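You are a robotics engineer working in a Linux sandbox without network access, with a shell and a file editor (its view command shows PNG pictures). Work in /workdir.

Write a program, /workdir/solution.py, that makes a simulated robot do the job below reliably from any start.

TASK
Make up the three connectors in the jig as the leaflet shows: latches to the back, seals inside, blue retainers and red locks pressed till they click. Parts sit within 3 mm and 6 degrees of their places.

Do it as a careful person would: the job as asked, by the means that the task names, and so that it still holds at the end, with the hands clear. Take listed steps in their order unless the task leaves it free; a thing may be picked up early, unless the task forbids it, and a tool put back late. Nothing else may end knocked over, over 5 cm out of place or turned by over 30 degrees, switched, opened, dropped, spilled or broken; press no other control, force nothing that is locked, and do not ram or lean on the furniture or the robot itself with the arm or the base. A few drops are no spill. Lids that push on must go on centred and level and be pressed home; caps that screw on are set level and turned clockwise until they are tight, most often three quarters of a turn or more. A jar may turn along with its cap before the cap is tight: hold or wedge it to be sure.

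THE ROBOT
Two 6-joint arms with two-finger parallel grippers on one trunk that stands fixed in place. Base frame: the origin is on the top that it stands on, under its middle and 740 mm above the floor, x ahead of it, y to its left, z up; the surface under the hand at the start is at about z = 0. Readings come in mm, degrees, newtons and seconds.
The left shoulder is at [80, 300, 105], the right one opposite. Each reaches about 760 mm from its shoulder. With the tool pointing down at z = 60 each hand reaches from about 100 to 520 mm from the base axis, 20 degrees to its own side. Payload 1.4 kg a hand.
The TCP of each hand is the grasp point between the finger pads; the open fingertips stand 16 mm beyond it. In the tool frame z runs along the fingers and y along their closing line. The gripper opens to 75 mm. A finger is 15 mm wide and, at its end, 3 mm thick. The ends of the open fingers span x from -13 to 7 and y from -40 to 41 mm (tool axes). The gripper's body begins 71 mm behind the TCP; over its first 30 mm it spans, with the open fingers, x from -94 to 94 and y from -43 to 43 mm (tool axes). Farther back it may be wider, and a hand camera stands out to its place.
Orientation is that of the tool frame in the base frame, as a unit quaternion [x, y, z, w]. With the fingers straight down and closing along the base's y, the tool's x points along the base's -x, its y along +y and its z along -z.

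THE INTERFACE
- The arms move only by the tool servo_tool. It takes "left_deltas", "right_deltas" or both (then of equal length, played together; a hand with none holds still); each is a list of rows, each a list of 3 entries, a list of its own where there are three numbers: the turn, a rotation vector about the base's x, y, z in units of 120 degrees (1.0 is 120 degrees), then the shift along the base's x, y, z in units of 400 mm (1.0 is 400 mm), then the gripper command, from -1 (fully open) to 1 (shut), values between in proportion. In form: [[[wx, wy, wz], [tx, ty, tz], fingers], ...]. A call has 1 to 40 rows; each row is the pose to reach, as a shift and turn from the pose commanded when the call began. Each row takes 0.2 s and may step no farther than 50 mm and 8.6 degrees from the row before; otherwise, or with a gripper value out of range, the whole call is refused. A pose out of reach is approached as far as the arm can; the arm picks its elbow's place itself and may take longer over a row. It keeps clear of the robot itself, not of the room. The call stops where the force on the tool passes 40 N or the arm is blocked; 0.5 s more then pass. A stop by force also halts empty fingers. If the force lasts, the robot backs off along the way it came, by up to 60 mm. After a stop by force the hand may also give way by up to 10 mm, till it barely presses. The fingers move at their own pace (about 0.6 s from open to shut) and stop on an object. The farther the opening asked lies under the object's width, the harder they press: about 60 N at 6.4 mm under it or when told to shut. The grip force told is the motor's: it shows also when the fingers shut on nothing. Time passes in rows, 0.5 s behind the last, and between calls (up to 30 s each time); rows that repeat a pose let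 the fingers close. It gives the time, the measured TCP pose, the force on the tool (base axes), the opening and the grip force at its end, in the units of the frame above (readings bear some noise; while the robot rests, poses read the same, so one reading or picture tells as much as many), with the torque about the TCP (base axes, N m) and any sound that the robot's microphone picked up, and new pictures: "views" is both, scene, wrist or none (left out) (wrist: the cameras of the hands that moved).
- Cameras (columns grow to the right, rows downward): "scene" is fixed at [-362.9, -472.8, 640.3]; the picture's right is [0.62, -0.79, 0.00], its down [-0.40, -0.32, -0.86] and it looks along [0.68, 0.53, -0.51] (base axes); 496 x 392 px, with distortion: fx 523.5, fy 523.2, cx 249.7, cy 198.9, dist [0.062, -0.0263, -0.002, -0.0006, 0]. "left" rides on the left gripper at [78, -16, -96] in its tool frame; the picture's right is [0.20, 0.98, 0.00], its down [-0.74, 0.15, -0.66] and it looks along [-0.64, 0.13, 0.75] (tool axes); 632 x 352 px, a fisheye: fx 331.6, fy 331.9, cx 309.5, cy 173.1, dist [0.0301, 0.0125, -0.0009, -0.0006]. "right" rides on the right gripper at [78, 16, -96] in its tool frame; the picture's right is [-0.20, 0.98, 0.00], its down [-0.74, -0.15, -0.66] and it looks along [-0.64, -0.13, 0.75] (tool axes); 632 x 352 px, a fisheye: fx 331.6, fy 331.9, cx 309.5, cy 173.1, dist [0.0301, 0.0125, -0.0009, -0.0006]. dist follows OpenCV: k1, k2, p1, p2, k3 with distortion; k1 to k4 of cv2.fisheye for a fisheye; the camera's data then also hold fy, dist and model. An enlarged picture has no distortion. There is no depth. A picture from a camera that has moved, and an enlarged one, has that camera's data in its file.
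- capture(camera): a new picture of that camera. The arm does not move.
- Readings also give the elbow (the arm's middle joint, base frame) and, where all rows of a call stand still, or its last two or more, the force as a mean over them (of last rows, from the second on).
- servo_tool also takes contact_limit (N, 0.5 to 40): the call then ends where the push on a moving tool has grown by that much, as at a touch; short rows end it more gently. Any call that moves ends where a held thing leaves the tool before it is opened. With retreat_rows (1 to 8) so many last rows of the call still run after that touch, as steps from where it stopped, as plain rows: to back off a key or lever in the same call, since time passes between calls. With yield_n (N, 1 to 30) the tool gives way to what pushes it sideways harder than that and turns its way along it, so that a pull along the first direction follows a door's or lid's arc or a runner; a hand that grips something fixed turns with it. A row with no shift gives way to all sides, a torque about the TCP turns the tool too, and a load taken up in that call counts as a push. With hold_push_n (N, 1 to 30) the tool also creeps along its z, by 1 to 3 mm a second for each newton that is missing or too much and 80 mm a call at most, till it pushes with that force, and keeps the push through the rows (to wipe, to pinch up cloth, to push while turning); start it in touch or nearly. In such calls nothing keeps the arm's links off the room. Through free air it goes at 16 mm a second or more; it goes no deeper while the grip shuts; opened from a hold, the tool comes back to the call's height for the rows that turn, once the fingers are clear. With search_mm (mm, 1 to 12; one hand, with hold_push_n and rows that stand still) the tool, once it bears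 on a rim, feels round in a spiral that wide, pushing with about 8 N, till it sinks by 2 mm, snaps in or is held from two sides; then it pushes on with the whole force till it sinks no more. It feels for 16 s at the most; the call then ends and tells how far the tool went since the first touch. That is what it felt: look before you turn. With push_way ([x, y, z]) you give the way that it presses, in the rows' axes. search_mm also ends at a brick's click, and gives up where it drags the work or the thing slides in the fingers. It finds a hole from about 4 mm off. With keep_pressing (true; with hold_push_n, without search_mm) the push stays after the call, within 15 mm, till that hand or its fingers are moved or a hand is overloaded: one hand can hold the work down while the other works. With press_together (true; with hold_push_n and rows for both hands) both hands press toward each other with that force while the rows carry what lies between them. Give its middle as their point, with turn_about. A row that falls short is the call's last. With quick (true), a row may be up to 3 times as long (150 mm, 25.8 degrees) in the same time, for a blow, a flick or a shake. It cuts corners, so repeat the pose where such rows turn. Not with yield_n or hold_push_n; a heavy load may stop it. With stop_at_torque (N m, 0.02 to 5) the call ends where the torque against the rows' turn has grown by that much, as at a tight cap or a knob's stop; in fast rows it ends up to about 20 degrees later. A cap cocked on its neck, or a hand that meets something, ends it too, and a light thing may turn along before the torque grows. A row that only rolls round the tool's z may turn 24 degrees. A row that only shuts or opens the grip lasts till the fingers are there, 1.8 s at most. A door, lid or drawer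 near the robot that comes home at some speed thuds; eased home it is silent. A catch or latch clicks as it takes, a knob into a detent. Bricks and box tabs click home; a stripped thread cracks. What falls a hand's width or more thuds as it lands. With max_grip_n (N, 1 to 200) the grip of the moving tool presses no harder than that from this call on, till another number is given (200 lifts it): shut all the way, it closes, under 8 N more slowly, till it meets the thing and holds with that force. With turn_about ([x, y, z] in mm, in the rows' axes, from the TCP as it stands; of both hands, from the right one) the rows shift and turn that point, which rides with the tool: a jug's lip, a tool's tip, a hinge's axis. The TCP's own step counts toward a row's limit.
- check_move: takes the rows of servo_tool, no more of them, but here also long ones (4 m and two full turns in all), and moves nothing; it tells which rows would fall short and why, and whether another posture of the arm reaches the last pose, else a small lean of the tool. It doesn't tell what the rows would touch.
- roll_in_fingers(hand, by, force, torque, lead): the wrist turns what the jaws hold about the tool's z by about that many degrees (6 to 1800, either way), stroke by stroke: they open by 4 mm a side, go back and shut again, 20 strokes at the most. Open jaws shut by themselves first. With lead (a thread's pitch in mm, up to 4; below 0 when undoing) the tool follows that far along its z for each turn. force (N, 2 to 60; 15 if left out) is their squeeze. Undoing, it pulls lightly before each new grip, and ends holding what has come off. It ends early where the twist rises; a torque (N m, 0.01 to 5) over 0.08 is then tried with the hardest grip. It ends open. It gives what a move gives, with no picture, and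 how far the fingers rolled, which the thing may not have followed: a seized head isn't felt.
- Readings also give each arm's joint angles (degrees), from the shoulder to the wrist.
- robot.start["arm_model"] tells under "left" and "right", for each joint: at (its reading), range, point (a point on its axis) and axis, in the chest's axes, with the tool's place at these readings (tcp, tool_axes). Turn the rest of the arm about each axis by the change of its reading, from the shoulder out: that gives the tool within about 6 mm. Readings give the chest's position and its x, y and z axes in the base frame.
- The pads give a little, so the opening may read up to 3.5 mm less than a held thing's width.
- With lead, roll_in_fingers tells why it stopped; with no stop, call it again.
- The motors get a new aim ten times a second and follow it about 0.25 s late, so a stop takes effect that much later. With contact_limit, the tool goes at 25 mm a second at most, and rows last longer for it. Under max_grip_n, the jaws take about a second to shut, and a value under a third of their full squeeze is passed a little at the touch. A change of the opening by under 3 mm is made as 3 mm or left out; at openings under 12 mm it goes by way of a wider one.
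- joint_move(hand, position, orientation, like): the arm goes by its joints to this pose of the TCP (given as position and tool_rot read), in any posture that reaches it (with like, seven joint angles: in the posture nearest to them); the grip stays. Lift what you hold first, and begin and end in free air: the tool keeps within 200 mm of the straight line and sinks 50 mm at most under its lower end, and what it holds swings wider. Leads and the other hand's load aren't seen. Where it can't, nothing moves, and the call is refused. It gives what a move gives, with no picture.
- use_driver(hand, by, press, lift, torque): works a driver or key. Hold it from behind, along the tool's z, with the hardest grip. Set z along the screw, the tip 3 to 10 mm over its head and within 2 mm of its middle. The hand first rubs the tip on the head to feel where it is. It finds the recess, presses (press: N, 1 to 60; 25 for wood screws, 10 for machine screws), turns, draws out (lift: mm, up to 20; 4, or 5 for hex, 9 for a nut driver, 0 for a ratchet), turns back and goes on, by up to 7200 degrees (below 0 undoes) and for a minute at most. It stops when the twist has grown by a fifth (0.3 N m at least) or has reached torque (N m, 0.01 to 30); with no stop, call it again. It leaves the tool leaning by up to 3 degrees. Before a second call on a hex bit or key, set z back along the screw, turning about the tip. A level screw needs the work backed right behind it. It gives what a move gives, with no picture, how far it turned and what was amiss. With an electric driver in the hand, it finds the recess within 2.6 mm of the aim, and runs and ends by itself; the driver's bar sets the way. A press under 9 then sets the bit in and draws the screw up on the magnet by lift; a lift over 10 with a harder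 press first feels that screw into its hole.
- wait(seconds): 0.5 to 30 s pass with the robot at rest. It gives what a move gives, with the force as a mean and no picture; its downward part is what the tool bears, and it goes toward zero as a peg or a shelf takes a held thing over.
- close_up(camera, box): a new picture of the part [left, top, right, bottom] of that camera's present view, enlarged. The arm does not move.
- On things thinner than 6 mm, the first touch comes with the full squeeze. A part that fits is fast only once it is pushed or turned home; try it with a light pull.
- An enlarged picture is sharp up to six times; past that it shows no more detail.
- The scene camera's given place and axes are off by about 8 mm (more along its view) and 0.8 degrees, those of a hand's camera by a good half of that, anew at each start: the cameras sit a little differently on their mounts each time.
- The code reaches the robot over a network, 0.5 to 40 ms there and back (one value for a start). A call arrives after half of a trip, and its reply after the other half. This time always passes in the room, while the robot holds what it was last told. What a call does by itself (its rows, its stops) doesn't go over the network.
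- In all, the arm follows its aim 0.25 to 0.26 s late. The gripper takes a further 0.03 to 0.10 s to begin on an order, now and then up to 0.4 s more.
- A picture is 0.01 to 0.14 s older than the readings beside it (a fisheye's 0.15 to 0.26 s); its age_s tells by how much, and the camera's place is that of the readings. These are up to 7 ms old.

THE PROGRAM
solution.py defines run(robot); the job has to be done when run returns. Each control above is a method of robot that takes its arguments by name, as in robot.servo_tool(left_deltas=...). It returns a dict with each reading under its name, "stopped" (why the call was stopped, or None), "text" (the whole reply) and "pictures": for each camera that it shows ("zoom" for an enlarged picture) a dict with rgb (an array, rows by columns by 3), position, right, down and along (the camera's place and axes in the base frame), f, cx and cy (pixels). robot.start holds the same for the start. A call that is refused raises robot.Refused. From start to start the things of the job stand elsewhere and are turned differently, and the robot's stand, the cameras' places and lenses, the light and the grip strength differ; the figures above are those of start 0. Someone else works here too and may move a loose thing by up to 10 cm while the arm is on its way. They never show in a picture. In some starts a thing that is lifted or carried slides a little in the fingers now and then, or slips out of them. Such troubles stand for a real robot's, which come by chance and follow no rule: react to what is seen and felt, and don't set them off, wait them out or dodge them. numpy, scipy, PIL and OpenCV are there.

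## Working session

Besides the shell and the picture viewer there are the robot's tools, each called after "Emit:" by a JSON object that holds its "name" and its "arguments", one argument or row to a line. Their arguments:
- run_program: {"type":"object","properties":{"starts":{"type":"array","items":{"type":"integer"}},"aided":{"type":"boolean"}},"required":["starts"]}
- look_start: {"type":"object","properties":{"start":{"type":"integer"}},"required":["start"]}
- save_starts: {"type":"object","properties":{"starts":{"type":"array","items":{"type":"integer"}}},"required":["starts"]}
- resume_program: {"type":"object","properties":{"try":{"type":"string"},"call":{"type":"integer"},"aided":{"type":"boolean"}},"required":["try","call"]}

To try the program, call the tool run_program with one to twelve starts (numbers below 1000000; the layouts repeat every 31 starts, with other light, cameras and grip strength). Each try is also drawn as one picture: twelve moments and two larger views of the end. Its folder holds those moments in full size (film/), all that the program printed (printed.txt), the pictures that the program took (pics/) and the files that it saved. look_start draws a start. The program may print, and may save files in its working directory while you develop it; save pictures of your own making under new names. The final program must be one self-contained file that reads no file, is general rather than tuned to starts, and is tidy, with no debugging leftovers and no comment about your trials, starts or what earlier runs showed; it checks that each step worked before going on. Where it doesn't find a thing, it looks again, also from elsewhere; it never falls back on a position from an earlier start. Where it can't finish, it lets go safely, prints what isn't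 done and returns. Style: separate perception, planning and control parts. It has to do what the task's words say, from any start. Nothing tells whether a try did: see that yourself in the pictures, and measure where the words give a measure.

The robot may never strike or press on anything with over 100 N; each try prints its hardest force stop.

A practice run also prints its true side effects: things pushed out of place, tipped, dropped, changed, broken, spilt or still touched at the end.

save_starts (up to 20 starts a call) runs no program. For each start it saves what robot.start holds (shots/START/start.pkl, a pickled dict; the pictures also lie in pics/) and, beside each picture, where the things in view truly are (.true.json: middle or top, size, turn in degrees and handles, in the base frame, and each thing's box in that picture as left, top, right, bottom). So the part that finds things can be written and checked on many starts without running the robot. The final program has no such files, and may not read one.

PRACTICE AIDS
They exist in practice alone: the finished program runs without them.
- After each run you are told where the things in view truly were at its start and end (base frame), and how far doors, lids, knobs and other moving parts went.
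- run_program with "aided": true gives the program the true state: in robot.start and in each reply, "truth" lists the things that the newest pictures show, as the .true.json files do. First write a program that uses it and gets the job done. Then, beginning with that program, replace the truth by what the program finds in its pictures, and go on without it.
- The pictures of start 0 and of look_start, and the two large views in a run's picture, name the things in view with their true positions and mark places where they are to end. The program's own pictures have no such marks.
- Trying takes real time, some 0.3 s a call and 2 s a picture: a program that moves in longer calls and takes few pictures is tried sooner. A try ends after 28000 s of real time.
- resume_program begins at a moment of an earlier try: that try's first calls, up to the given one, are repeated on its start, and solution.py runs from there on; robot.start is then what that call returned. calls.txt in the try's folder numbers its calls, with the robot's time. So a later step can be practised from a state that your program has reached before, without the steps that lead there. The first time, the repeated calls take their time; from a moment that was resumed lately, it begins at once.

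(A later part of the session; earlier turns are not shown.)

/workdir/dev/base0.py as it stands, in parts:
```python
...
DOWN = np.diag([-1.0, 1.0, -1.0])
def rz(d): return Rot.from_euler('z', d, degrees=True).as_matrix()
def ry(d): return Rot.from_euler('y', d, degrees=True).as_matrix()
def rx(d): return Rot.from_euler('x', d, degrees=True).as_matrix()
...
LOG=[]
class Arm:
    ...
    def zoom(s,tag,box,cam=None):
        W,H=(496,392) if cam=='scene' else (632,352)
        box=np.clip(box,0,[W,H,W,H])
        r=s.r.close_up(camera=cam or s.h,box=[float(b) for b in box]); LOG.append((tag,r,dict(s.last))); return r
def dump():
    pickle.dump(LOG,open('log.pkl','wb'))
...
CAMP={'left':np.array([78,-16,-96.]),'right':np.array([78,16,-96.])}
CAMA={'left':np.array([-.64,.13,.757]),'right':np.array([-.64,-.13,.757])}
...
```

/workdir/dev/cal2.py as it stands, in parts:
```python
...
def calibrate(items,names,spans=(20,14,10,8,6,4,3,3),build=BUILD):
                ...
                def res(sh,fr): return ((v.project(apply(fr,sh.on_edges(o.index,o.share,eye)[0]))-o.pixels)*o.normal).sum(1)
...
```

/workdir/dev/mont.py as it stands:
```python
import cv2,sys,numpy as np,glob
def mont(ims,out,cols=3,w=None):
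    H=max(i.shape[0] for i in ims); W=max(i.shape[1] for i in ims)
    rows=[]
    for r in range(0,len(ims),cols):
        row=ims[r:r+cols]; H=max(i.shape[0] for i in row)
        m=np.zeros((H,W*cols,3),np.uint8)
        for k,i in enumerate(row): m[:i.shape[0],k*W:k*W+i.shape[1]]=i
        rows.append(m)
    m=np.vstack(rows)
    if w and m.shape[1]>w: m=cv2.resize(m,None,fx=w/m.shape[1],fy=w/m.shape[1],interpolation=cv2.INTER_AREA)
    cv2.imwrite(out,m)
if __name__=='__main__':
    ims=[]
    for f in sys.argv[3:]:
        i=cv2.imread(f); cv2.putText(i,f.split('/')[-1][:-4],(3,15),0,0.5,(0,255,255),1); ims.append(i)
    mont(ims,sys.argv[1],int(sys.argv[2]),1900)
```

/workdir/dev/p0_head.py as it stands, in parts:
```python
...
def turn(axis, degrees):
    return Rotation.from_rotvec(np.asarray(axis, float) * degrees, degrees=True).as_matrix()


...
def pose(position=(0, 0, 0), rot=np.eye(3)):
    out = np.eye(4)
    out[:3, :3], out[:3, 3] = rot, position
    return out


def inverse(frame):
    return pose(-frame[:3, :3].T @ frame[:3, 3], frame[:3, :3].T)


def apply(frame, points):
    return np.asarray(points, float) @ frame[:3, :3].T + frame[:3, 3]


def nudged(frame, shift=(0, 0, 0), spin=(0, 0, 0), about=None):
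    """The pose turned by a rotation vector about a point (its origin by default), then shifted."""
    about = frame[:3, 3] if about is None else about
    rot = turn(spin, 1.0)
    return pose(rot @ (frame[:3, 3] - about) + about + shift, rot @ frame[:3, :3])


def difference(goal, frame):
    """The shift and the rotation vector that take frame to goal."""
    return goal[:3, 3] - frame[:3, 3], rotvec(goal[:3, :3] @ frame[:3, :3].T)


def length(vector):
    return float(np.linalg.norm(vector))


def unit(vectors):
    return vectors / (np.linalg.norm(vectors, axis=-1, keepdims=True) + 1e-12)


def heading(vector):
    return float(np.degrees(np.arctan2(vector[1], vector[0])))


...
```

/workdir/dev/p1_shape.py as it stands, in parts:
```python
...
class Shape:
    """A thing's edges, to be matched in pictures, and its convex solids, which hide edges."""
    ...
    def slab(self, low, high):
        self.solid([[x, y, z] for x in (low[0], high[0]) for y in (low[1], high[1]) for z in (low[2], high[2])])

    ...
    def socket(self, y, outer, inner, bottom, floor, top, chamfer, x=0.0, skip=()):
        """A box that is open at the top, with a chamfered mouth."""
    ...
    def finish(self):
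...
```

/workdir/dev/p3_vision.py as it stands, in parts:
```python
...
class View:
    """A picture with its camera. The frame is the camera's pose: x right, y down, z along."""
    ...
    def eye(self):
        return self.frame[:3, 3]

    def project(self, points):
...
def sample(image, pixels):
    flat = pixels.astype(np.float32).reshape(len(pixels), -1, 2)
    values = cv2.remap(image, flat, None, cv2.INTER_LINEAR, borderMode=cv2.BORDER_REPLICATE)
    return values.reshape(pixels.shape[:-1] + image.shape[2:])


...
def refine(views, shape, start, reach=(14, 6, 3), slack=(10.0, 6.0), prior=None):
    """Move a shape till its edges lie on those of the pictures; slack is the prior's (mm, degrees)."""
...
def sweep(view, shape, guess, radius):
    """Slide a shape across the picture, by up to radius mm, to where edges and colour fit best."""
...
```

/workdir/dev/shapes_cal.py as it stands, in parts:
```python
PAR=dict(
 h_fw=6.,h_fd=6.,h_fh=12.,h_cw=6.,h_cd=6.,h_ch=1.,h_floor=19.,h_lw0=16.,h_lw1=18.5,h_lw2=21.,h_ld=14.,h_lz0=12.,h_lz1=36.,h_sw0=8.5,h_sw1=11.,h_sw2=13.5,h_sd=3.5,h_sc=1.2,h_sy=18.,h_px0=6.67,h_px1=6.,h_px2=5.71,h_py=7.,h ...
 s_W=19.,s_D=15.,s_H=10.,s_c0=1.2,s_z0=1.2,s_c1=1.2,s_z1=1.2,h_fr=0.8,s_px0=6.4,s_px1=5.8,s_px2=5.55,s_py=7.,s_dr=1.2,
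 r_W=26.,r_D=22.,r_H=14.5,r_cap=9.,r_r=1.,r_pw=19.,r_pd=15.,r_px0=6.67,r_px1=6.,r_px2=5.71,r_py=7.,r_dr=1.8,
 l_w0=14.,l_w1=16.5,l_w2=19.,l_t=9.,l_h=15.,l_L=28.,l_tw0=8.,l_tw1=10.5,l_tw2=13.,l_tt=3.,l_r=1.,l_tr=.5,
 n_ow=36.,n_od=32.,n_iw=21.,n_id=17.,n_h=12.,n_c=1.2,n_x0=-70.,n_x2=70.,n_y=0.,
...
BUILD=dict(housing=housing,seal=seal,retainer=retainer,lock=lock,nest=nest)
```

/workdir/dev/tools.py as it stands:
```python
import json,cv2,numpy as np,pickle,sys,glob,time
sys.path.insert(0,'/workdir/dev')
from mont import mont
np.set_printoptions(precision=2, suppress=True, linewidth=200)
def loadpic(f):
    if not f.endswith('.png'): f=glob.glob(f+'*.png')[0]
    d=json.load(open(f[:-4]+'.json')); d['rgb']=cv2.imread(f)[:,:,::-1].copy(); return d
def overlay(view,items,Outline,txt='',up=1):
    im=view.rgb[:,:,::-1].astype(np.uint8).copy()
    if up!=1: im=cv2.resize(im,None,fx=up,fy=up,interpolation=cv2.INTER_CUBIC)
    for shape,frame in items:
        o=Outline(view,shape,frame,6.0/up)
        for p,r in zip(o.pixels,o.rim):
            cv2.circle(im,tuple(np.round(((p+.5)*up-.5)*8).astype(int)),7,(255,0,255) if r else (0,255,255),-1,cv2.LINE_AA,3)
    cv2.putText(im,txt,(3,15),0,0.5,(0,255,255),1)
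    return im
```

View /workdir/tmp/a.png

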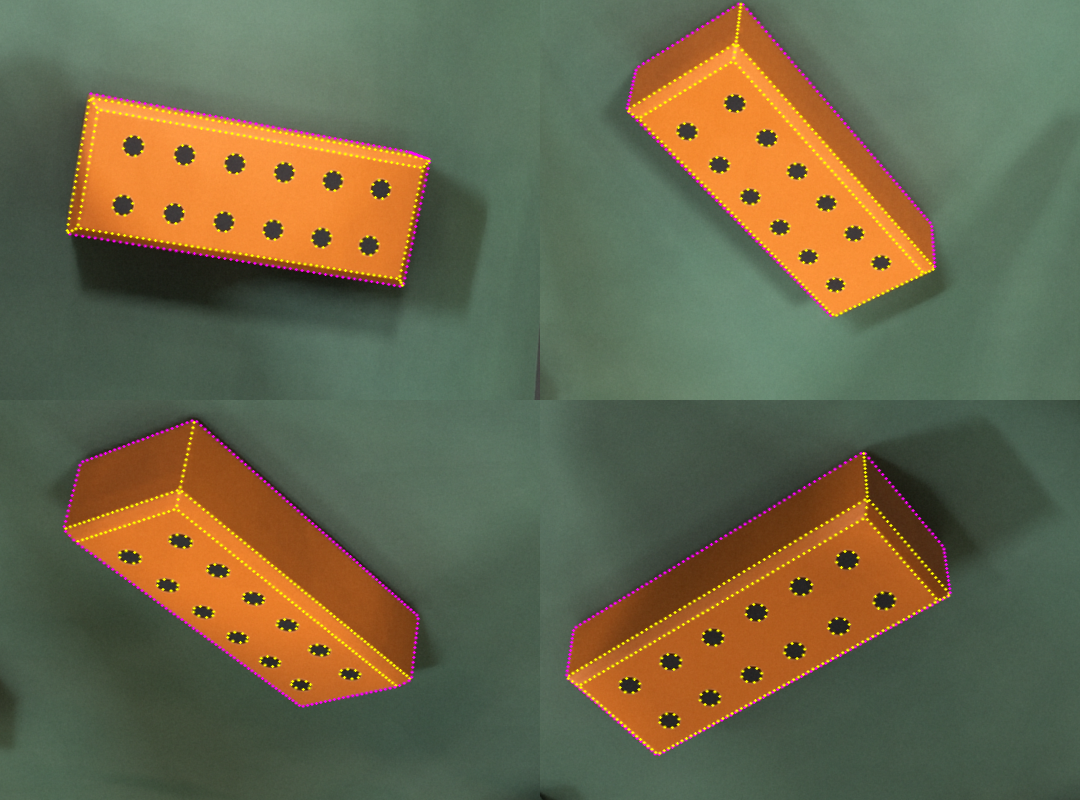

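```bash
cd /workdir
cat > dev/kin_test.py <<'EOF'
from tools import *
exec(open('/workdir/dev/p0_head.py').read())
s=pickle.load(open('shots/0/start.pkl','rb'))
J=[0,1,3,4,5,6]
class Chain:
    def __init__(self,start,hand):
        m=start['arm_model'][hand]; chest=pose(start['chest position'],np.array(start['chest axes']).T)
        self.at=np.array(m['at'])[J]; self.pt=apply(chest,np.array(m['point'])[J]); self.ax=unit(np.array(m['axis'])[J])
        self.tool=chest@pose(m['tcp'],Rotation.from_matrix(np.array(m['tool_axes']).T).as_matrix())
    def fk(self,q):
        T=np.eye(4)
        for a,p,d in zip(self.ax,self.pt,q-self.at):
            R=turn(a,d); T=T@pose(p-R@p,R)
        return T@self.tool
if __name__=='__main__':
    for f in ('runs/005_start0/log.pkl','runs/007_start0/log.pkl'):
        L=pickle.load(open(f,'rb'))
        for tag,r,last in L[::4]:
            for h in ('left',):
                if tag[:2] in('lr','mr','ll','ml'): h='right'
                c=Chain(s,h); T=c.fk(np.array(last[h+'_joint angles'])[J]); M=pose(last[h+'_position'],Rotation.from_quat(last[h+'_tool_rot']).as_matrix())
                cam=r['pictures'][h]; C=pose(cam['position'],np.array([cam['right'],cam['down'],cam['along']]).T); rel=inverse(M)@C
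                print(tag,*difference(M,T),rel[:3,3],rel[:3,2]*100,rel[:3,0]*100)
    for i in (0,1,6,12):
        s=pickle.load(open('shots/%d/start.pkl'%i,'rb')); c=Chain(s,'left'); print(i,c.fk(np.array([0,25,75,80,90,0.]))[:3].ravel(), c.pt[0])
EOF
python3 dev/kin_test.py
```

```text
lh_top_full [-0.49  0.06  0.17] [-0.03  0.1   0.05] [ 78.05 -16.67 -96.3 ] [-64.4   13.32  75.33] [20.38 97.91  0.12]
lh40_full [-0.2   0.09 -0.14] [ 0.09  0.03 -0.02] [ 77.9  -16.34 -96.56] [-64.22  13.39  75.47] [20.54 97.87  0.11]
mh_full [-0.13  0.17  0.22] [ 0.    0.02 -0.03] [ 77.9  -15.98 -96.28] [-64.27  13.53  75.41] [20.54 97.87 -0.06]
sh_full [-0.34  0.07  0.19] [ 0.06  0.04 -0.01] [ 78.28 -15.95 -96.46] [-64.28  13.49  75.41] [20.46 97.88 -0.08]
ls_full [-0.16 -0.17  0.39] [ 0.02 -0.   -0.04] [ 77.96 -16.17 -96.13] [-64.29  13.5   75.4 ] [20.58 97.85  0.03]
sl_full [0.52 0.04 0.5 ] [-0.06 -0.14 -0.  ] [ 78.11 -16.2  -96.56] [-64.24  13.51  75.44] [20.53 97.87 -0.06]
jig_a_full [-0.41 -0.09 -0.11] [-0.09  0.13  0.  ] [ 77.96 -16.36 -96.39] [-64.3   13.53  75.38] [20.45 97.88 -0.13]
lr_20_-28_full [-0.38  0.2   0.22] [ 0.02 -0.01  0.05] [ 78.13  15.71 -96.54] [-64.31 -13.18  75.44] [-20.19  97.94  -0.1 ]
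lr_45_25_full [-0.25  0.32  0.01] [-0.04 -0.01 -0.02] [ 78.92  15.85 -96.6 ] [-64.42 -13.21  75.32] [-20.08  97.97  -0.  ]
mr_100_0_full [-0.17  0.47  0.33] [ 0.08 -0.13 -0.09] [ 78.69  16.1  -96.61] [-64.37 -13.    75.42] [-19.9   98.    -0.09]
ll_20_-28_full [-0.18  0.02  0.03] [-0.01  0.04 -0.07] [ 78.37  15.6  -96.87] [-64.43 -12.98  75.38] [-20.    97.98  -0.23]
ll_45_25_full [-0.11  0.25  0.14] [-0.05  0.04 -0.07] [ 79.02  15.93 -96.35] [-64.44 -13.18  75.32] [-19.92  98.     0.1 ]
ml_100_0_full [0.13 0.17 0.25] [ 0.   -0.07 -0.03] [ 78.7   16.49 -96.61] [-64.42 -13.19  75.35] [-20.05  97.98   0.02]
0 [ -1.    -0.     0.   399.47  -0.     1.    -0.   299.87  -0.    -0.    -1.   120.42] [ 60.2 299.9  64. ]
1 [ -1.     0.     0.   399.23   0.     1.     0.   299.89  -0.     0.    -1.   120.69] [ 60.  299.9  64.2]
6 [ -1.    -0.    -0.   399.01  -0.     1.    -0.   300.04   0.    -0.    -1.   120.51] [ 59.8 300.   64.1]
12 [ -1.    -0.    -0.   399.36  -0.     1.     0.   299.94   0.     0.    -1.   120.7 ] [ 60.1 299.9  64.2]
```

```bash
cd /workdir; cat > dev/p2_kin.py <<'EOF'


class Chain:
    """The six turning joints of one arm."""
    JOINTS = [0, 1, 3, 4, 5, 6]

    def __init__(self, start, hand):
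        model = start["arm_model"][hand]
        chest = pose(start["chest position"], np.array(start["chest axes"]).T)
        self.home = np.array(model["at"])[self.JOINTS]
        self.limits = np.array(model["range"])[self.JOINTS]
        self.points = apply(chest, np.array(model["point"])[self.JOINTS])
        self.axes = unit(np.array(model["axis"])[self.JOINTS] @ chest[:3, :3].T)
        self.tool = chest @ pose(model["tcp"], Rotation.from_matrix(np.array(model["tool_axes"]).T).as_matrix())
        self.cross = np.cross(np.eye(3)[None], self.axes[:, None])

    def links(self, joints):
        """How each link has moved from its place at the start."""
        angles = np.radians(joints - self.home)[:, None, None]
        rots = np.eye(3) + np.sin(angles) * self.cross + (1 - np.cos(angles)) * self.cross @ self.cross
        frames, frame = [], np.eye(4)
        for rot, point in zip(rots, self.points):
            frame = frame @ pose(point - rot @ point, rot)
            frames.append(frame)
        return np.array(frames)

    def forward(self, joints):
        return self.links(joints)[-1] @ self.tool

    def jacobian(self, joints):
        """The tool's pose, and its shift and turn for a degree of each joint."""
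        links = self.links(joints)
        tool = links[-1] @ self.tool
        axes = np.einsum("jab,jb->ja", links[:, :3, :3], self.axes)
        points = np.einsum("jab,jb->ja", links[:, :3, :3], self.points) + links[:, :3, 3]
        return tool, np.c_[np.radians(np.cross(axes, tool[:3, 3] - points)), axes].T

    def solve(self, goal, seed):
        """The joints near the seed that reach the goal, or None."""
        joints, gain = np.array(seed, float), np.array([1, 1, 1, 4, 4, 4.0])
        for _ in range(30):
            tool, jacobian = self.jacobian(joints)
            error = np.concatenate(difference(goal, tool)) * gain
            if length(error) < 0.01:
                return joints
            jacobian = jacobian * gain[:, None]
            step = np.linalg.solve(jacobian.T @ jacobian + 0.02 * np.eye(6), jacobian.T @ error)
            joints += step * min(1.0, 25 / np.abs(step).max())
        return None
EOF
cat dev/p0_head.py dev/p2_kin.py dev/base0.py > solution.py; cat >> solution.py <<'EOF'
class JA(Arm):
    def __init__(s,robot,h):
        super().__init__(robot,h); s.c=Chain(robot.start,h); s.log=[]
    def T(s): return pose(s.p,s.R)
    def qm(s): return s.c.solve(s.T(),s.q[Chain.JOINTS])
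    def jm(s,T):
        s.last=s.r.joint_move(hand=s.h,position=list(T[:3,3]),orientation=list(Rotation.from_matrix(T[:3,:3]).as_quat())); s.cmd=T; s.qc=s.c.solve(T,s.qm())
    def mv(s,q,hold=1,tag='',n=None):
        n=n or int(max(1,np.abs(q-s.qc).max()/4+1))
        rows=[]
        for i in range(n):
            T=s.c.forward(s.qc+(q-s.qc)*(i+1)/n); d,w=difference(T,s.cmd); rows.append([list(w/120),list(d/400),s.g])
        s.last=s.r.servo_tool(**{s.h+'_deltas':rows+[rows[-1]]*hold}); s.cmd=T; s.qc=q.copy()
        s.log.append((tag,q.copy(),s.qm(),dict(s.last)))
def run(robot):
    a=JA(robot,'left')
    a.jm(pose([235,150,75],DOWN)); print(a.last['text'][:300]); print(a.qc,a.qm())
    q0=a.qc.copy()
    def snap(tag):
        r=a.zoom(tag,[200,40,420,260]); LOG[-1]=LOG[-1]+(a.qc.copy(),)
    for j,st in enumerate((.25,.25,.25,.3,.3,.5)):
        q=q0.copy()
        for k,sg in enumerate([1]*8+[-1]*16+[1]*12):
            q[j]+=sg*st; a.mv(q.copy(),tag='j%d'%j)
            if k%4==3: snap('j%d'%j)
        a.mv(q0.copy(),tag='back')
    for t in (0.5,2,10):
        a.last=robot.wait(seconds=t); print('wait',t,a.qm()-a.qc)
    rng=np.random.default_rng(0)
    for k in range(36):
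        for _ in range(100):
            R=rz(rng.uniform(-120,60))@ry(rng.uniform(-45,25))@rx(rng.uniform(-15,15))@DOWN
            P=np.array([270,155,25.]); p=P-R@(CAMP['left']+CAMA['left']*rng.uniform(230,300))
            q=a.c.solve(pose(p,R),q0)
            if q is not None and (q>a.c.limits[:,0]+4).all() and (q<a.c.limits[:,1]-4).all() and p[2]>75 and p[0]>140 and a.c.links(q)[3].dot(np.r_[a.c.points[4],1])[0]<430: break
        a.mv(q,hold=2,tag='rand'); r=a.zoom('rand',[140,3,480,343]); LOG[-1]=LOG[-1]+(a.qc.copy(),)
    pickle.dump((a.log,robot.start),open('arm.pkl','wb')); dump()
EOF
```

```text
(no output)
```

Emit:
{"name": "run_program", "arguments": {
  "starts": [0,14]
}}

```text
start 0: the program crashed; ended at 280 s after 307 calls; force stops 0; side effects: none; picture: runs/008_start0/film.png
truly, at the start (base frame, mm): small connector housing middle [207.0, 123.0, 18.0], turned -84.0 degrees; small wire seal middle [302.0, 362.0, 5.0], turned -124.0 degrees; medium connector housing middle [162.0, 229.0, 18.0], turned 140.0 degrees; medium wire seal middle [266.0, -21.0, 5.0], turned -155.0 degrees; large connector housing middle [202.0, 495.0, 18.0], turned 40.0 degrees; large wire seal middle [243.0, 340.0, 5.0], turned 104.0 degrees; small retainer middle [117.0, -21.0, 7.0], turned -87.0 degrees; small latch lock middle [365.0, 207.0, 5.0], turned -3.0 degrees; medium retainer middle [339.0, -54.0, 7.0], turned -47.0 degrees; medium latch lock middle [281.0, -77.0, 5.0], turned -16.0 degrees; large retainer middle [236.0, -153.0, 7.0], turned -16.0 degrees; large latch lock middle [362.0, -151.0, 5.0], turned 119.0 degrees; brake hub middle [308.0, -375.0, 9.0], turned -180.0 degrees; leaflet middle [567.0, 173.0, 133.0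], turned -91.0 degrees; yellow wire reel middle [315.0, -458.0, 23.0], turned 180.0 degrees; blue wire reel middle [226.0, -375.0, 23.0], turned -180.0 degrees
truly, at the end (base frame, mm): small connector housing middle [207.0, 123.0, 18.0], turned -84.0 degrees; small wire seal middle [302.0, 362.0, 5.0], turned -124.0 degrees; medium connector housing middle [162.0, 229.0, 18.0], turned 140.0 degrees; medium wire seal middle [266.0, -21.0, 5.0], turned -155.0 degrees; large connector housing middle [202.0, 495.0, 18.0], turned 40.0 degrees; large wire seal middle [243.0, 340.0, 5.0], turned 104.0 degrees; small retainer middle [117.0, -21.0, 7.0], turned -87.0 degrees; small latch lock middle [365.0, 207.0, 5.0], turned -3.0 degrees; medium retainer middle [339.0, -54.0, 7.0], turned -47.0 degrees; medium latch lock middle [281.0, -77.0, 5.0], turned -16.0 degrees; large retainer middle [236.0, -153.0, 7.0], turned -16.0 degrees; large latch lock middle [362.0, -151.0, 5.0], turned 119.0 degrees; brake hub middle [308.0, -375.0, 9.0], turned -180.0 degrees; yellow wire reel middle [315.0, -458.0, 23.0], turned 180.0 degrees; blue wire reel middle [226.0, -375.0, 23.0], turned -180.0 degrees; brake hub middle [371.0, -512.0, 9.0], turned -180.0 degrees
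time_s: 1.2
left_position: [235.1, 148.2, 75.5]
left_tool_rot: [0.002, 1.0, -0.004, -0.008]
left_ft_force: [5.7, -1.9, 1.9]
left_ft_torque: [-0.03, 0.09, -0.1]
left_width: 75.0
left_finger_force: 0.1
left_joint angles: [34.2, 0.5, 0.0, 115.6, 64.4, 89.2, 34.0]
left_elbow: [78.1, 286.9, 368.9]
right_
[ 34.41  -0.27 116.3   63.97  90.    34.41] [ 34.19   0.46 115.62  64.42  89.11  33.96]
wait 0.5 [0.16 0.03 0.09 0.08 0.28 0.85]
wait 2 [0.17 0.01 0.1  0.08 0.28 0.86]
wait 10 [ 0.18 -0.01  0.12  0.08  0.28  0.87]
Traceback (most recent call last):
  File "solution.py", line 208, in run
    a.mv(q,hold=2,tag='rand'); r=a.zoom('rand',[140,3,480,343]); LOG[-1]=LOG[-1]+(a.qc.copy(),)
    ~~~~^^^^^^^^^^^^^^^^^^^^^
  File "solution.py", line 185, in mv
    s.last=s.r.servo_tool(**{s.h+'_deltas':rows+[rows[-1]]*hold}); s.cmd=T; s.qc=q.copy()
           ~~~~~~~~~~~~~~^^^^^^^^^^^^^^^^^^^^^^^^^^^^^^^^^^^^^^^^
Refused: the rows must be a list of 1 to 40 entries

start 14: the program crashed; ended at 282 s after 307 calls; force stops 0; side effects: none; picture: runs/008_start14/film.png
truly, at the start (base frame, mm): small connector housing middle [295.0, 521.0, 18.0], turned 145.0 degrees; small wire seal middle [171.0, 167.0, 5.0], turned -13.0 degrees; medium connector housing middle [367.0, 433.0, 18.0], turned 106.0 degrees; medium wire seal middle [225.0, 321.0, 5.0], turned 166.0 degrees; large connector housing middle [469.0, 406.0, 18.0], turned 8.0 degrees; large wire seal middle [244.0, 410.0, 5.0], turned 34.0 degrees; small retainer middle [124.0, 207.0, 7.0], turned -171.0 degrees; small latch lock middle [429.0, 42.0, 5.0], turned -84.0 degrees; medium retainer middle [306.0, -50.0, 7.0], turned 1.0 degrees; medium latch lock middle [310.0, -177.0, 5.0], turned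 80.0 degrees; large retainer middle [194.0, 14.0, 7.0], turned -8.0 degrees; large latch lock middle [311.0, -135.0, 5.0], turned 107.0 degrees; brake hub middle [308.0, -375.0, 9.0], turned -180.0 degrees; yellow wire reel middle [315.0, -458.0, 23.0], turned 180.0 degrees; blue wire reel middle [226.0, -375.0, 23.0], turned -180.0 degrees; leaflet middle [570.0, 142.0, 133.0], turned -91.0 degrees
truly, at the end (base frame, mm): small connector housing middle [295.0, 521.0, 18.0], turned 145.0 degrees; small wire seal middle [171.0, 167.0, 5.0], turned -13.0 degrees; medium connector housing middle [367.0, 433.0, 18.0], turned 106.0 degrees; medium wire seal middle [225.0, 321.0, 5.0], turned 166.0 degrees; large connector housing middle [469.0, 406.0, 18.0], turned 8.0 degrees; large wire seal middle [244.0, 410.0, 5.0], turned 34.0 degrees; small retainer middle [124.0, 207.0, 7.0], turned -171.0 degrees; small latch lock middle [429.0, 42.0, 5.0], turned -84.0 degrees; medium retainer middle [306.0, -50.0, 7.0], turned 1.0 degrees; medium latch lock middle [310.0, -177.0, 5.0], turned 80.0 degrees; large retainer middle [194.0, 14.0, 7.0], turned -8.0 degrees; large latch lock middle [311.0, -135.0, 5.0], turned 107.0 degrees; brake hub middle [308.0, -375.0, 9.0], turned -180.0 degrees; yellow wire reel middle [315.0, -458.0, 23.0], turned 180.0 degrees; blue wire reel middle [226.0, -375.0, 23.0], turned -180.0 degrees; brake hub middle [371.0, -512.0, 9.0], turned -180.0 degrees
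time_s: 1.2
left_position: [236.7, 147.7, 75.0]
left_tool_rot: [0.004, 1.0, -0.004, -0.003]
left_ft_force: [6.2, -2.1, 2.0]
left_ft_torque: [-0.06, 0.09, -0.09]
left_width: 75.0
left_finger_force: 0.0
left_joint angles: [34.3, 0.5, 0.0, 115.6, 64.0, 89.4, 33.9]
left_elbow: [78.0, 287.1, 368.9]
right
[ 34.4   -0.25 116.3   63.96  90.    34.39] [ 34.31   0.41 115.69  63.93  89.43  33.84]
wait 0.5 [0.03 0.02 0.03 0.05 0.35 0.6 ]
wait 2 [ 0.03  0.05 -0.02  0.07  0.35  0.61]
wait 10 [ 0.04  0.07 -0.07  0.1   0.35  0.61]
Traceback (most recent call last):
  File "solution.py", line 208, in run
    a.mv(q,hold=2,tag='rand'); r=a.zoom('rand',[140,3,480,343]); LOG[-1]=LOG[-1]+(a.qc.copy(),)
    ~~~~^^^^^^^^^^^^^^^^^^^^^
  File "solution.py", line 185, in mv
    s.last=s.r.servo_tool(**{s.h+'_deltas':rows+[rows[-1]]*hold}); s.cmd=T; s.qc=q.copy()
           ~~~~~~~~~~~~~~^^^^^^^^^^^^^^^^^^^^^^^^^^^^^^^^^^^^^^^^
Refused: the rows must be a list of 1 to 40 entries
```

```bash
cd /workdir; python3 - <<'EOF'
s=open('solution.py').read()
s=s.replace("        rows=[]\n        for i in range(n):\n            T=s.c.forward","        if n>35:\n            s.mv((q+s.qc)/2,0); return s.mv(q,hold,tag)\n        rows=[]\n        for i in range(n):\n            T=s.c.forward")
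s=s.replace("def run(robot):\n    a=JA(robot,'left')\n","def run(robot):\n    a=JA(robot,'left')\n    try: go(robot,a)\n    finally: pickle.dump((a.log,robot.start),open('arm.pkl','wb')); dump()\ndef go(robot,a):\n")
s=s.replace("print(a.last['text'][:300]); ","")
open('solution.py','w').write(s)
EOF
```

```text
(no output)
```

Emit:
{"name": "run_program", "arguments": {
  "starts": [0,14],
  "aided": true
}}

```text
start 0: the program ran to its end; ended at 410 s after 358 calls; force stops 0; side effects: none; picture: runs/009_start0/film.png
truly, at the start (base frame, mm): small connector housing middle [207.0, 123.0, 18.0], turned -84.0 degrees; small wire seal middle [302.0, 362.0, 5.0], turned -124.0 degrees; medium connector housing middle [162.0, 229.0, 18.0], turned 140.0 degrees; medium wire seal middle [266.0, -21.0, 5.0], turned -155.0 degrees; large connector housing middle [202.0, 495.0, 18.0], turned 40.0 degrees; large wire seal middle [243.0, 340.0, 5.0], turned 104.0 degrees; small retainer middle [117.0, -21.0, 7.0], turned -87.0 degrees; small latch lock middle [365.0, 207.0, 5.0], turned -3.0 degrees; medium retainer middle [339.0, -54.0, 7.0], turned -47.0 degrees; medium latch lock middle [281.0, -77.0, 5.0], turned -16.0 degrees; large retainer middle [236.0, -153.0, 7.0], turned -16.0 degrees; large latch lock middle [362.0, -151.0, 5.0], turned 119.0 degrees; brake hub middle [308.0, -375.0, 9.0], turned -180.0 degrees; leaflet middle [567.0, 173.0, 133.0], turned -91.0 degrees; yellow wire reel middle [315.0, -458.0, 23.0], turned 180.0 degrees; blue wire reel middle [226.0, -375.0, 23.0], turned -180.0 degrees
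truly, at the end (base frame, mm): small connector housing middle [207.0, 123.0, 18.0], turned -84.0 degrees; small wire seal middle [302.0, 362.0, 5.0], turned -124.0 degrees; medium connector housing middle [162.0, 229.0, 18.0], turned 140.0 degrees; medium wire seal middle [266.0, -21.0, 5.0], turned -155.0 degrees; large connector housing middle [202.0, 495.0, 18.0], turned 40.0 degrees; large wire seal middle [243.0, 340.0, 5.0], turned 104.0 degrees; small retainer middle [117.0, -21.0, 7.0], turned -87.0 degrees; small latch lock middle [365.0, 207.0, 5.0], turned -3.0 degrees; medium retainer middle [339.0, -54.0, 7.0], turned -47.0 degrees; medium latch lock middle [281.0, -77.0, 5.0], turned -16.0 degrees; large retainer middle [236.0, -153.0, 7.0], turned -16.0 degrees; large latch lock middle [362.0, -151.0, 5.0], turned 119.0 degrees; brake hub middle [308.0, -375.0, 9.0], turned -180.0 degrees; yellow wire reel middle [315.0, -458.0, 23.0], turned 180.0 degrees; blue wire reel middle [226.0, -375.0, 23.0], turned -180.0 degrees; brake hub middle [371.0, -512.0, 9.0], turned -180.0 degrees
[ 34.41  -0.27 116.3   63.97  90.    34.41] [ 34.19   0.46 115.62  64.42  89.11  33.96]
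wait 0.5 [0.21 0.06 0.02 0.13 0.28 0.78]
wait 2 [0.22 0.07 0.   0.13 0.28 0.68]
wait 10 [0.24 0.05 0.02 0.13 0.28 0.69]

start 14: the program ran to its end; ended at 412 s after 358 calls; force stops 0; side effects: none; picture: runs/009_start14/film.png
truly, at the start (base frame, mm): small connector housing middle [295.0, 521.0, 18.0], turned 145.0 degrees; small wire seal middle [171.0, 167.0, 5.0], turned -13.0 degrees; medium connector housing middle [367.0, 433.0, 18.0], turned 106.0 degrees; medium wire seal middle [225.0, 321.0, 5.0], turned 166.0 degrees; large connector housing middle [469.0, 406.0, 18.0], turned 8.0 degrees; large wire seal middle [244.0, 410.0, 5.0], turned 34.0 degrees; small retainer middle [124.0, 207.0, 7.0], turned -171.0 degrees; small latch lock middle [429.0, 42.0, 5.0], turned -84.0 degrees; medium retainer middle [306.0, -50.0, 7.0], turned 1.0 degrees; medium latch lock middle [310.0, -177.0, 5.0], turned 80.0 degrees; large retainer middle [194.0, 14.0, 7.0], turned -8.0 degrees; large latch lock middle [311.0, -135.0, 5.0], turned 107.0 degrees; brake hub middle [308.0, -375.0, 9.0], turned -180.0 degrees; yellow wire reel middle [315.0, -458.0, 23.0], turned 180.0 degrees; blue wire reel middle [226.0, -375.0, 23.0], turned -180.0 degrees; leaflet middle [570.0, 142.0, 133.0], turned -91.0 degrees
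truly, at the end (base frame, mm): small connector housing middle [295.0, 521.0, 18.0], turned 145.0 degrees; small wire seal middle [171.0, 167.0, 5.0], turned -13.0 degrees; medium connector housing middle [367.0, 433.0, 18.0], turned 106.0 degrees; medium wire seal middle [225.0, 321.0, 5.0], turned 166.0 degrees; large connector housing middle [469.0, 406.0, 18.0], turned 8.0 degrees; large wire seal middle [244.0, 410.0, 5.0], turned 34.0 degrees; small retainer middle [124.0, 207.0, 7.0], turned -171.0 degrees; small latch lock middle [429.0, 42.0, 5.0], turned -84.0 degrees; medium retainer middle [306.0, -50.0, 7.0], turned 1.0 degrees; medium latch lock middle [310.0, -177.0, 5.0], turned 80.0 degrees; large retainer middle [194.0, 14.0, 7.0], turned -8.0 degrees; large latch lock middle [311.0, -135.0, 5.0], turned 107.0 degrees; brake hub middle [308.0, -375.0, 9.0], turned -180.0 degrees; yellow wire reel middle [315.0, -458.0, 23.0], turned 180.0 degrees; blue wire reel middle [226.0, -375.0, 23.0], turned -180.0 degrees; brake hub middle [371.0, -512.0, 9.0], turned -180.0 degrees
[ 34.4   -0.25 116.3   63.96  90.    34.39] [ 34.07   0.14 116.02  63.78  89.08  33.6 ]
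wait 0.5 [ 0.08  0.12 -0.07  0.15  0.28  0.42]
wait 2 [ 0.14  0.04 -0.01  0.07  0.35  0.48]
wait 10 [ 0.15  0.09 -0.11  0.12  0.35  0.49]
```

```bash
cd /workdir; python3 -c "import matplotlib; print(matplotlib.__version__)"; cat >> dev/shapes_cal.py <<'EOF'
PAR.update(j_x0=-72.,j_x2=82.,j_ow=34.66,j_od=34.66,j_iw=22.8,j_id=16.8,j_h=12.7,j_c=1.05,j_px0=-108.,j_px1=122.,j_py0=-43.,j_py1=33.,j_ph=12.)
def jig(i,p):
    s=Shape('slate')
    for k,x in enumerate((p['j_x0'],0,p['j_x2'])):
        s.socket(0,(p['j_ow']+10*k,p['j_od']),(p['j_iw']+10*k,p['j_id']),0,0,p['j_h'],p['j_c'],x=x)
        s.slab((x-5,-p['j_od']/2,p['j_h']),(x+5,-p['j_od']/2+5,p['j_h']+4))
    if i:
        n=len(s.rows)
        s.box(((p['j_px0']+p['j_px1'])/2,(p['j_py0']+p['j_py1'])/2,-p['j_ph']/2),(p['j_px1']-p['j_px0'],p['j_py1']-p['j_py0'],p['j_ph']),0.3,weight=.5)
        for r in s.rows[n:]: r[14]=0
    return s.finish()
BUILD['jig']=jig
EOF
cat > dev/an1.py <<'EOF'
from tools import *
exec(open('/workdir/dev/cal2.py').read().split("if __name__")[0])
L=pickle.load(open('runs/009_start0/log.pkl','rb'))
items=[];ims=[]
for e in [e for e in L if e[0]=='rand'][:12]:
    v=View(e[1]['pictures']['zoom']); sh=jig(0,PAR); c=[]
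    for yaw in (-94,-90,-86):
        for dz in (0,8,16):
            c.append(sweep(v,sh,pose((268,157,12+dz),turn(Z,yaw)),20))
    c.sort(key=lambda f:-f.score)
    r=max([refine([v],sh,k.frame,(14,8,4)) for k in c[:3]],key=lambda f:f.score); items.append(('jig',0,v,r.frame))
fr=calibrate(items,['j_x0','j_x2','j_ow','j_od','j_iw','j_id','j_h','j_c'],(14,10,8,6,4,3,3))
items=[('jig',1,it[2],f) for it,f in zip(items,fr)]
for it in items[:6]: ims.append(overlay(it[2],[(jig(1,PAR),it[3])],Outline))
mont(ims,'tmp/a.png',3,1500)
json.dump(PAR,open('tmp/par.json','w')); pickle.dump([i[3] for i in items],open('tmp/jf.pkl','wb'))
for s in (0,14):
    log,st=pickle.load(open('runs/009_start%d/arm.pkl'%s,'rb'))
    for j in range(6):
        rows=[l for l in log if l[0]=='j%d'%j]; print(s,j,' '.join('%d'%round(100*(l[2][j]-l[1][j])) for l in rows))
EOF
python3 dev/an1.py
```

```text
j_x0=-73.38(0.25) j_x2=83.50(0.25) j_ow=33.94(0.14) j_od=33.92(0.12) j_iw=23.23(0.11) j_id=16.63(0.07) j_h=12.46(0.05) j_c=0.28(0.02)
[0.91 0.71 0.8  0.47 0.77 0.71 0.85 0.76 0.85 0.84 0.85 0.87]
0 0 -19 -35 -22 -39 -26 -32 -20 -33 -10 10 11 18 3 15 22 5 12 21 22 31 29 12 13 38 13 -2 -12 -31 -39 -25 -15 -26 -31 -36 -20 -27
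0 1 -1 -26 -52 -66 -14 -39 -72 -30 -19 12 29 53 30 53 75 31 48 71 37 51 75 44 60 83 60 36 12 -21 -41 -66 -38 -39 -40 -30 -49 -36
0 2 -19 -50 -40 -36 -42 -37 -35 -27 -8 15 37 57 54 50 32 55 72 64 64 40 42 47 72 72 44 23 -5 -21 -42 -28 -49 -10 -31 -19 -31 -40
0 3 -23 -20 -27 -56 -23 -53 -39 -69 -39 -15 29 47 41 71 58 58 63 88 23 55 63 65 71 56 28 -2 -32 -62 -63 -36 -30 -60 -72 -30 -25 -48
0 4 -25 -45 -43 -32 -65 -57 -36 -66 -36 -22 8 19 49 47 45 50 39 59 73 62 60 49 44 52 28 -2 -16 -46 -76 -39 -69 -45 -81 -45 -27 -57
0 5 -13 -4 -54 -69 -53 -44 -28 -26 22 66 62 59 64 66 73 78 81 85 83 74 73 69 66 69 20 -14 -65 -46 -48 -18 -24 -26 -29 -27 -31 -15
14 0 -39 -15 -15 -4 1 -10 -19 -5 14 19 31 42 66 51 46 40 29 30 32 57 44 41 5 21 -5 -24 -22 -44 -66 -56 -54 -55 -60 -30 -38 -43
14 1 -4 -36 -61 -30 -44 -68 -42 -70 -39 -15 10 33 61 42 74 61 48 71 59 81 68 93 70 56 31 8 -16 -38 -57 -72 -25 -50 -50 -60 -63 -65
14 2 -20 -44 -34 -32 -47 -38 -46 -25 -1 23 46 53 64 72 16 39 47 48 77 61 63 60 66 60 35 6 -9 -23 -38 -60 -23 -18 -19 -19 -47 -34
14 3 -21 -51 -48 -34 -56 -65 -32 -61 -29 -2 31 27 43 46 42 49 49 60 81 76 51 42 50 61 24 -11 -20 -33 -4 -34 -37 -37 -32 -41 -25 -18
14 4 -31 -42 -56 -54 -84 -57 -86 -43 -13 7 21 51 65 54 74 47 45 75 55 75 57 40 70 58 28 5 -25 -39 -47 -58 -24 -54 -27 -57 -87 -53
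14 5 -42 -37 -38 -47 -51 -62 -66 -62 -25 25 45 28 30 9 69 71 53 57 45 27 31 27 77 54 4 -40 -27 -77 -75 -64 -65 -72 -81 -72 -87 -44Traceback (most recent call last):
  File "<string>", line 1, in <module>
    import matplotlib; print(matplotlib.__version__)
    ^^^^^^^^^^^^^^^^^
ModuleNotFoundError: No module named 'matplotlib'
```

View /workdir/tmp/a.png

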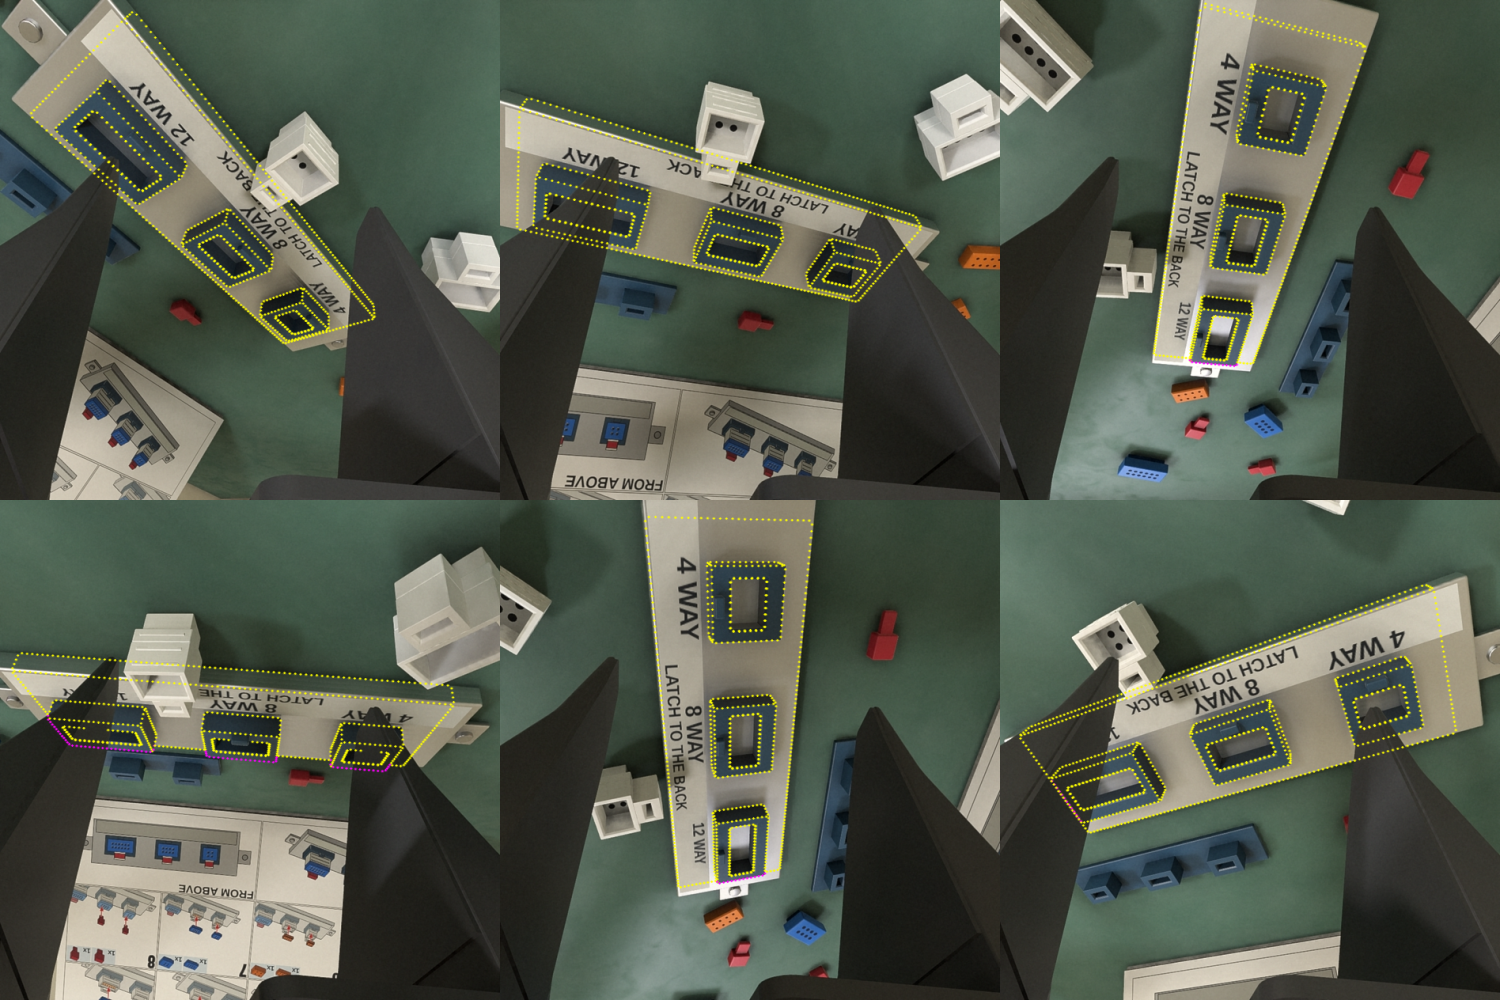

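```bash
cd /workdir; cat > dev/an2.py <<'EOF'
from tools import *
exec(open('/workdir/dev/cal2.py').read().split("if __name__")[0]); exec(open('/workdir/dev/p2_kin.py').read())
PAR.update(j_x0=-75,j_x2=85,j_ow=34.7,j_od=34.7,j_iw=22.8,j_id=16.8,j_h=12.7,j_c=1.0,j_px0=-123,j_px1=143,j_py0=-45,j_py1=30)
def dark(view):
    g=view.smooth; m=((g.max(2)<95)&(np.abs(np.log((g[...,2]+6)/(g[...,0]+6)))<.17)&(np.abs(np.log((g[...,1]+6)/(g[...,0]+6)))<.12)).astype(np.uint8)
    m=cv2.morphologyEx(m,cv2.MORPH_OPEN,np.ones((5,5),np.uint8))
    n,lab=cv2.connectedComponents(m); keep=np.unique(np.r_[lab[-1],lab[:,0],lab[:,-1]]); m=np.isin(lab,keep[keep>0]).astype(np.uint8)
    m=cv2.dilate(m,np.ones((9,9),np.uint8)).astype(np.float32)
    view.blocked=lambda P: sample(m,view.project(P)[:,None])[:,0]>.5 if len(P) else np.zeros(0,bool)
out={}
for s in (0,14):
    L=pickle.load(open('runs/009_start%d/log.pkl'%s,'rb')); res=[]; prev=None; items=[]
    for e in L:
        v=View(e[1]['pictures']['zoom']); sh=jig(0,PAR); c=[]
        if prev is None or e[0]=='rand':
            for yaw in (range(-102,-77,4) if prev is None else heading(prev[:3,0])+np.array([-3,0,3])):
                for dz in (0,8,16):
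                    c.append(sweep(v,sh,pose((268,157,12+dz) if prev is None else (*prev[:2,3],8+dz),turn(Z,yaw)),60 if prev is None else 20))
            c.sort(key=lambda f:-f.score); st=[k.frame for k in c[:3]]
        else: st=[sweep(v,sh,prev,8).frame]
        dark(v)
        r=max([refine([v],sh,k,(14,8,4,3)) for k in st],key=lambda f:f.score)
        if e[0]!='rand': prev=r.frame
        elif r.score>.8: items.append(('jig',1,v,r.frame))
        res.append((e[0],r.frame,r.score,v.frame,e[2],e[3]))
    out[s]=res; print(np.array([r[2] for r in res]))
    P0=dict(PAR); calibrate(items[:14],['j_x2','j_ow','j_od','j_iw','j_id','j_h','j_px0','j_px1','j_py0','j_py1','j_ph'],(14,10,8,6,4,3,3)); PAR.update(P0)
pickle.dump(out,open('tmp/an2.pkl','wb'))
EOF
python3 dev/an2.py
cat > dev/an3.py <<'EOF'
from tools import *
for f in ('p0_head','p2_kin'): exec(open('/workdir/dev/%s.py'%f).read())
from scipy.optimize import least_squares
out=pickle.load(open('tmp/an2.pkl','rb'))
for s in (0,14):
    log,st=pickle.load(open('runs/009_start%d/arm.pkl'%s,'rb')); c=Chain(st,'left'); res=out[s]
    Tm=lambda l: pose(l['left_position'],Rotation.from_quat(l['left_tool_rot']).as_matrix())
    rel=[inverse(Tm(r[4]))@r[3] for r in res]; M=pose(np.mean([r[:3,3] for r in rel],0),Rotation.from_matrix([r[:3,:3] for r in rel]).mean().as_matrix())
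    D=[(r[0],c.solve(r[3]@inverse(M),np.array(r[4]['left_joint angles'])[c.JOINTS]),inverse(r[3])@r[1],r[5]) for r in res if r[2]>.7]
    def resid(x,D,mode):
        Mx=nudged(M,x[:3],x[3:6]); Jg=pose((x[6],x[7],12),turn(Z,x[8])); o=[]
        for tag,q,cj,qc in D:
            dq=x[9:15].copy()
            if mode>0:
                L=c.links(q); g=np.zeros(6)
                ax=np.einsum('jab,jb->ja',L[:,:3,:3],c.axes); pt=np.einsum('jab,jb->ja',L[:,:3,:3],c.points)+L[:,:3,3]
                com=[(1,(c.points[1]+c.points[2])/2,1.3),(2,(c.points[2]+c.points[3])/2,1.0),(3,c.points[4],.45),(4,c.points[5],.4),(5,c.points[5]-Z*40,.7)]
                for k,p,m in com:
                    P=apply(L[k],p)
                    for j in range(k+1): g[j]+=np.cross((P-pt[j])/1000,[0,0,-9.8*m])@ax[j]
                dq+=x[15:21]*g
                if mode>1: dq+=x[21:27]*np.tanh(g/.05)
            E=inverse(c.forward(q+dq)@Mx)@Jg; d,w=difference(cj,E); o.append(np.r_[d,w*3])
        return np.array(o)
    R=[d for d in D if d[0]=='rand']+D[:50:8]
    for mode in (0,1,2):
        x0=np.zeros(27); x0[6:9]=res[0][1][0,3],res[0][1][1,3],heading(res[0][1][:3,0])
        f=least_squares(lambda x:np.r_[resid(x,R,mode).ravel(),x[:3]/5,x[3:6]*1,x[9:]/4],x0,loss='soft_l1')
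        print(s,mode,'mount',f.x[:6],'jig',f.x[6:9],'off',f.x[9:15],'flex',f.x[15:21],'bl',f.x[21:27]); print('   rms',resid(f.x,R,mode).std(0)/[1,1,1,3,3,3],'raw',resid(x0,R,0).std(0)/[1,1,1,3,3,3])
    x=f.x;Mx=nudged(M,x[:3],x[3:6]); Jg=pose((x[6],x[7],12),turn(Z,x[8]))
    for j in range(6):
        rows=[d for d in D if d[0]=='j%d'%j]; 
        qt=np.array([c.solve(Jg@inverse(d[2])@inverse(Mx),d[1]) for d in rows]); qm=np.array([d[1] for d in rows])
        print(j,'meas',(qm-qm[0])[:,j],'true-meas',(qt-qm)[:,j],'others sd',(qt-qm).std(0))
EOF
python3 dev/an3.py
```

```text
bash:  1689 Killed                     python3 dev/an2.py
Traceback (most recent call last):
  File "/workdir/dev/an3.py", line 4, in <module>
    out=pickle.load(open('tmp/an2.pkl','rb'))
                    ~~~~^^^^^^^^^^^^^^^^^^^^
FileNotFoundError: [Errno 2] No such file or directory: 'tmp/an2.pkl'
```

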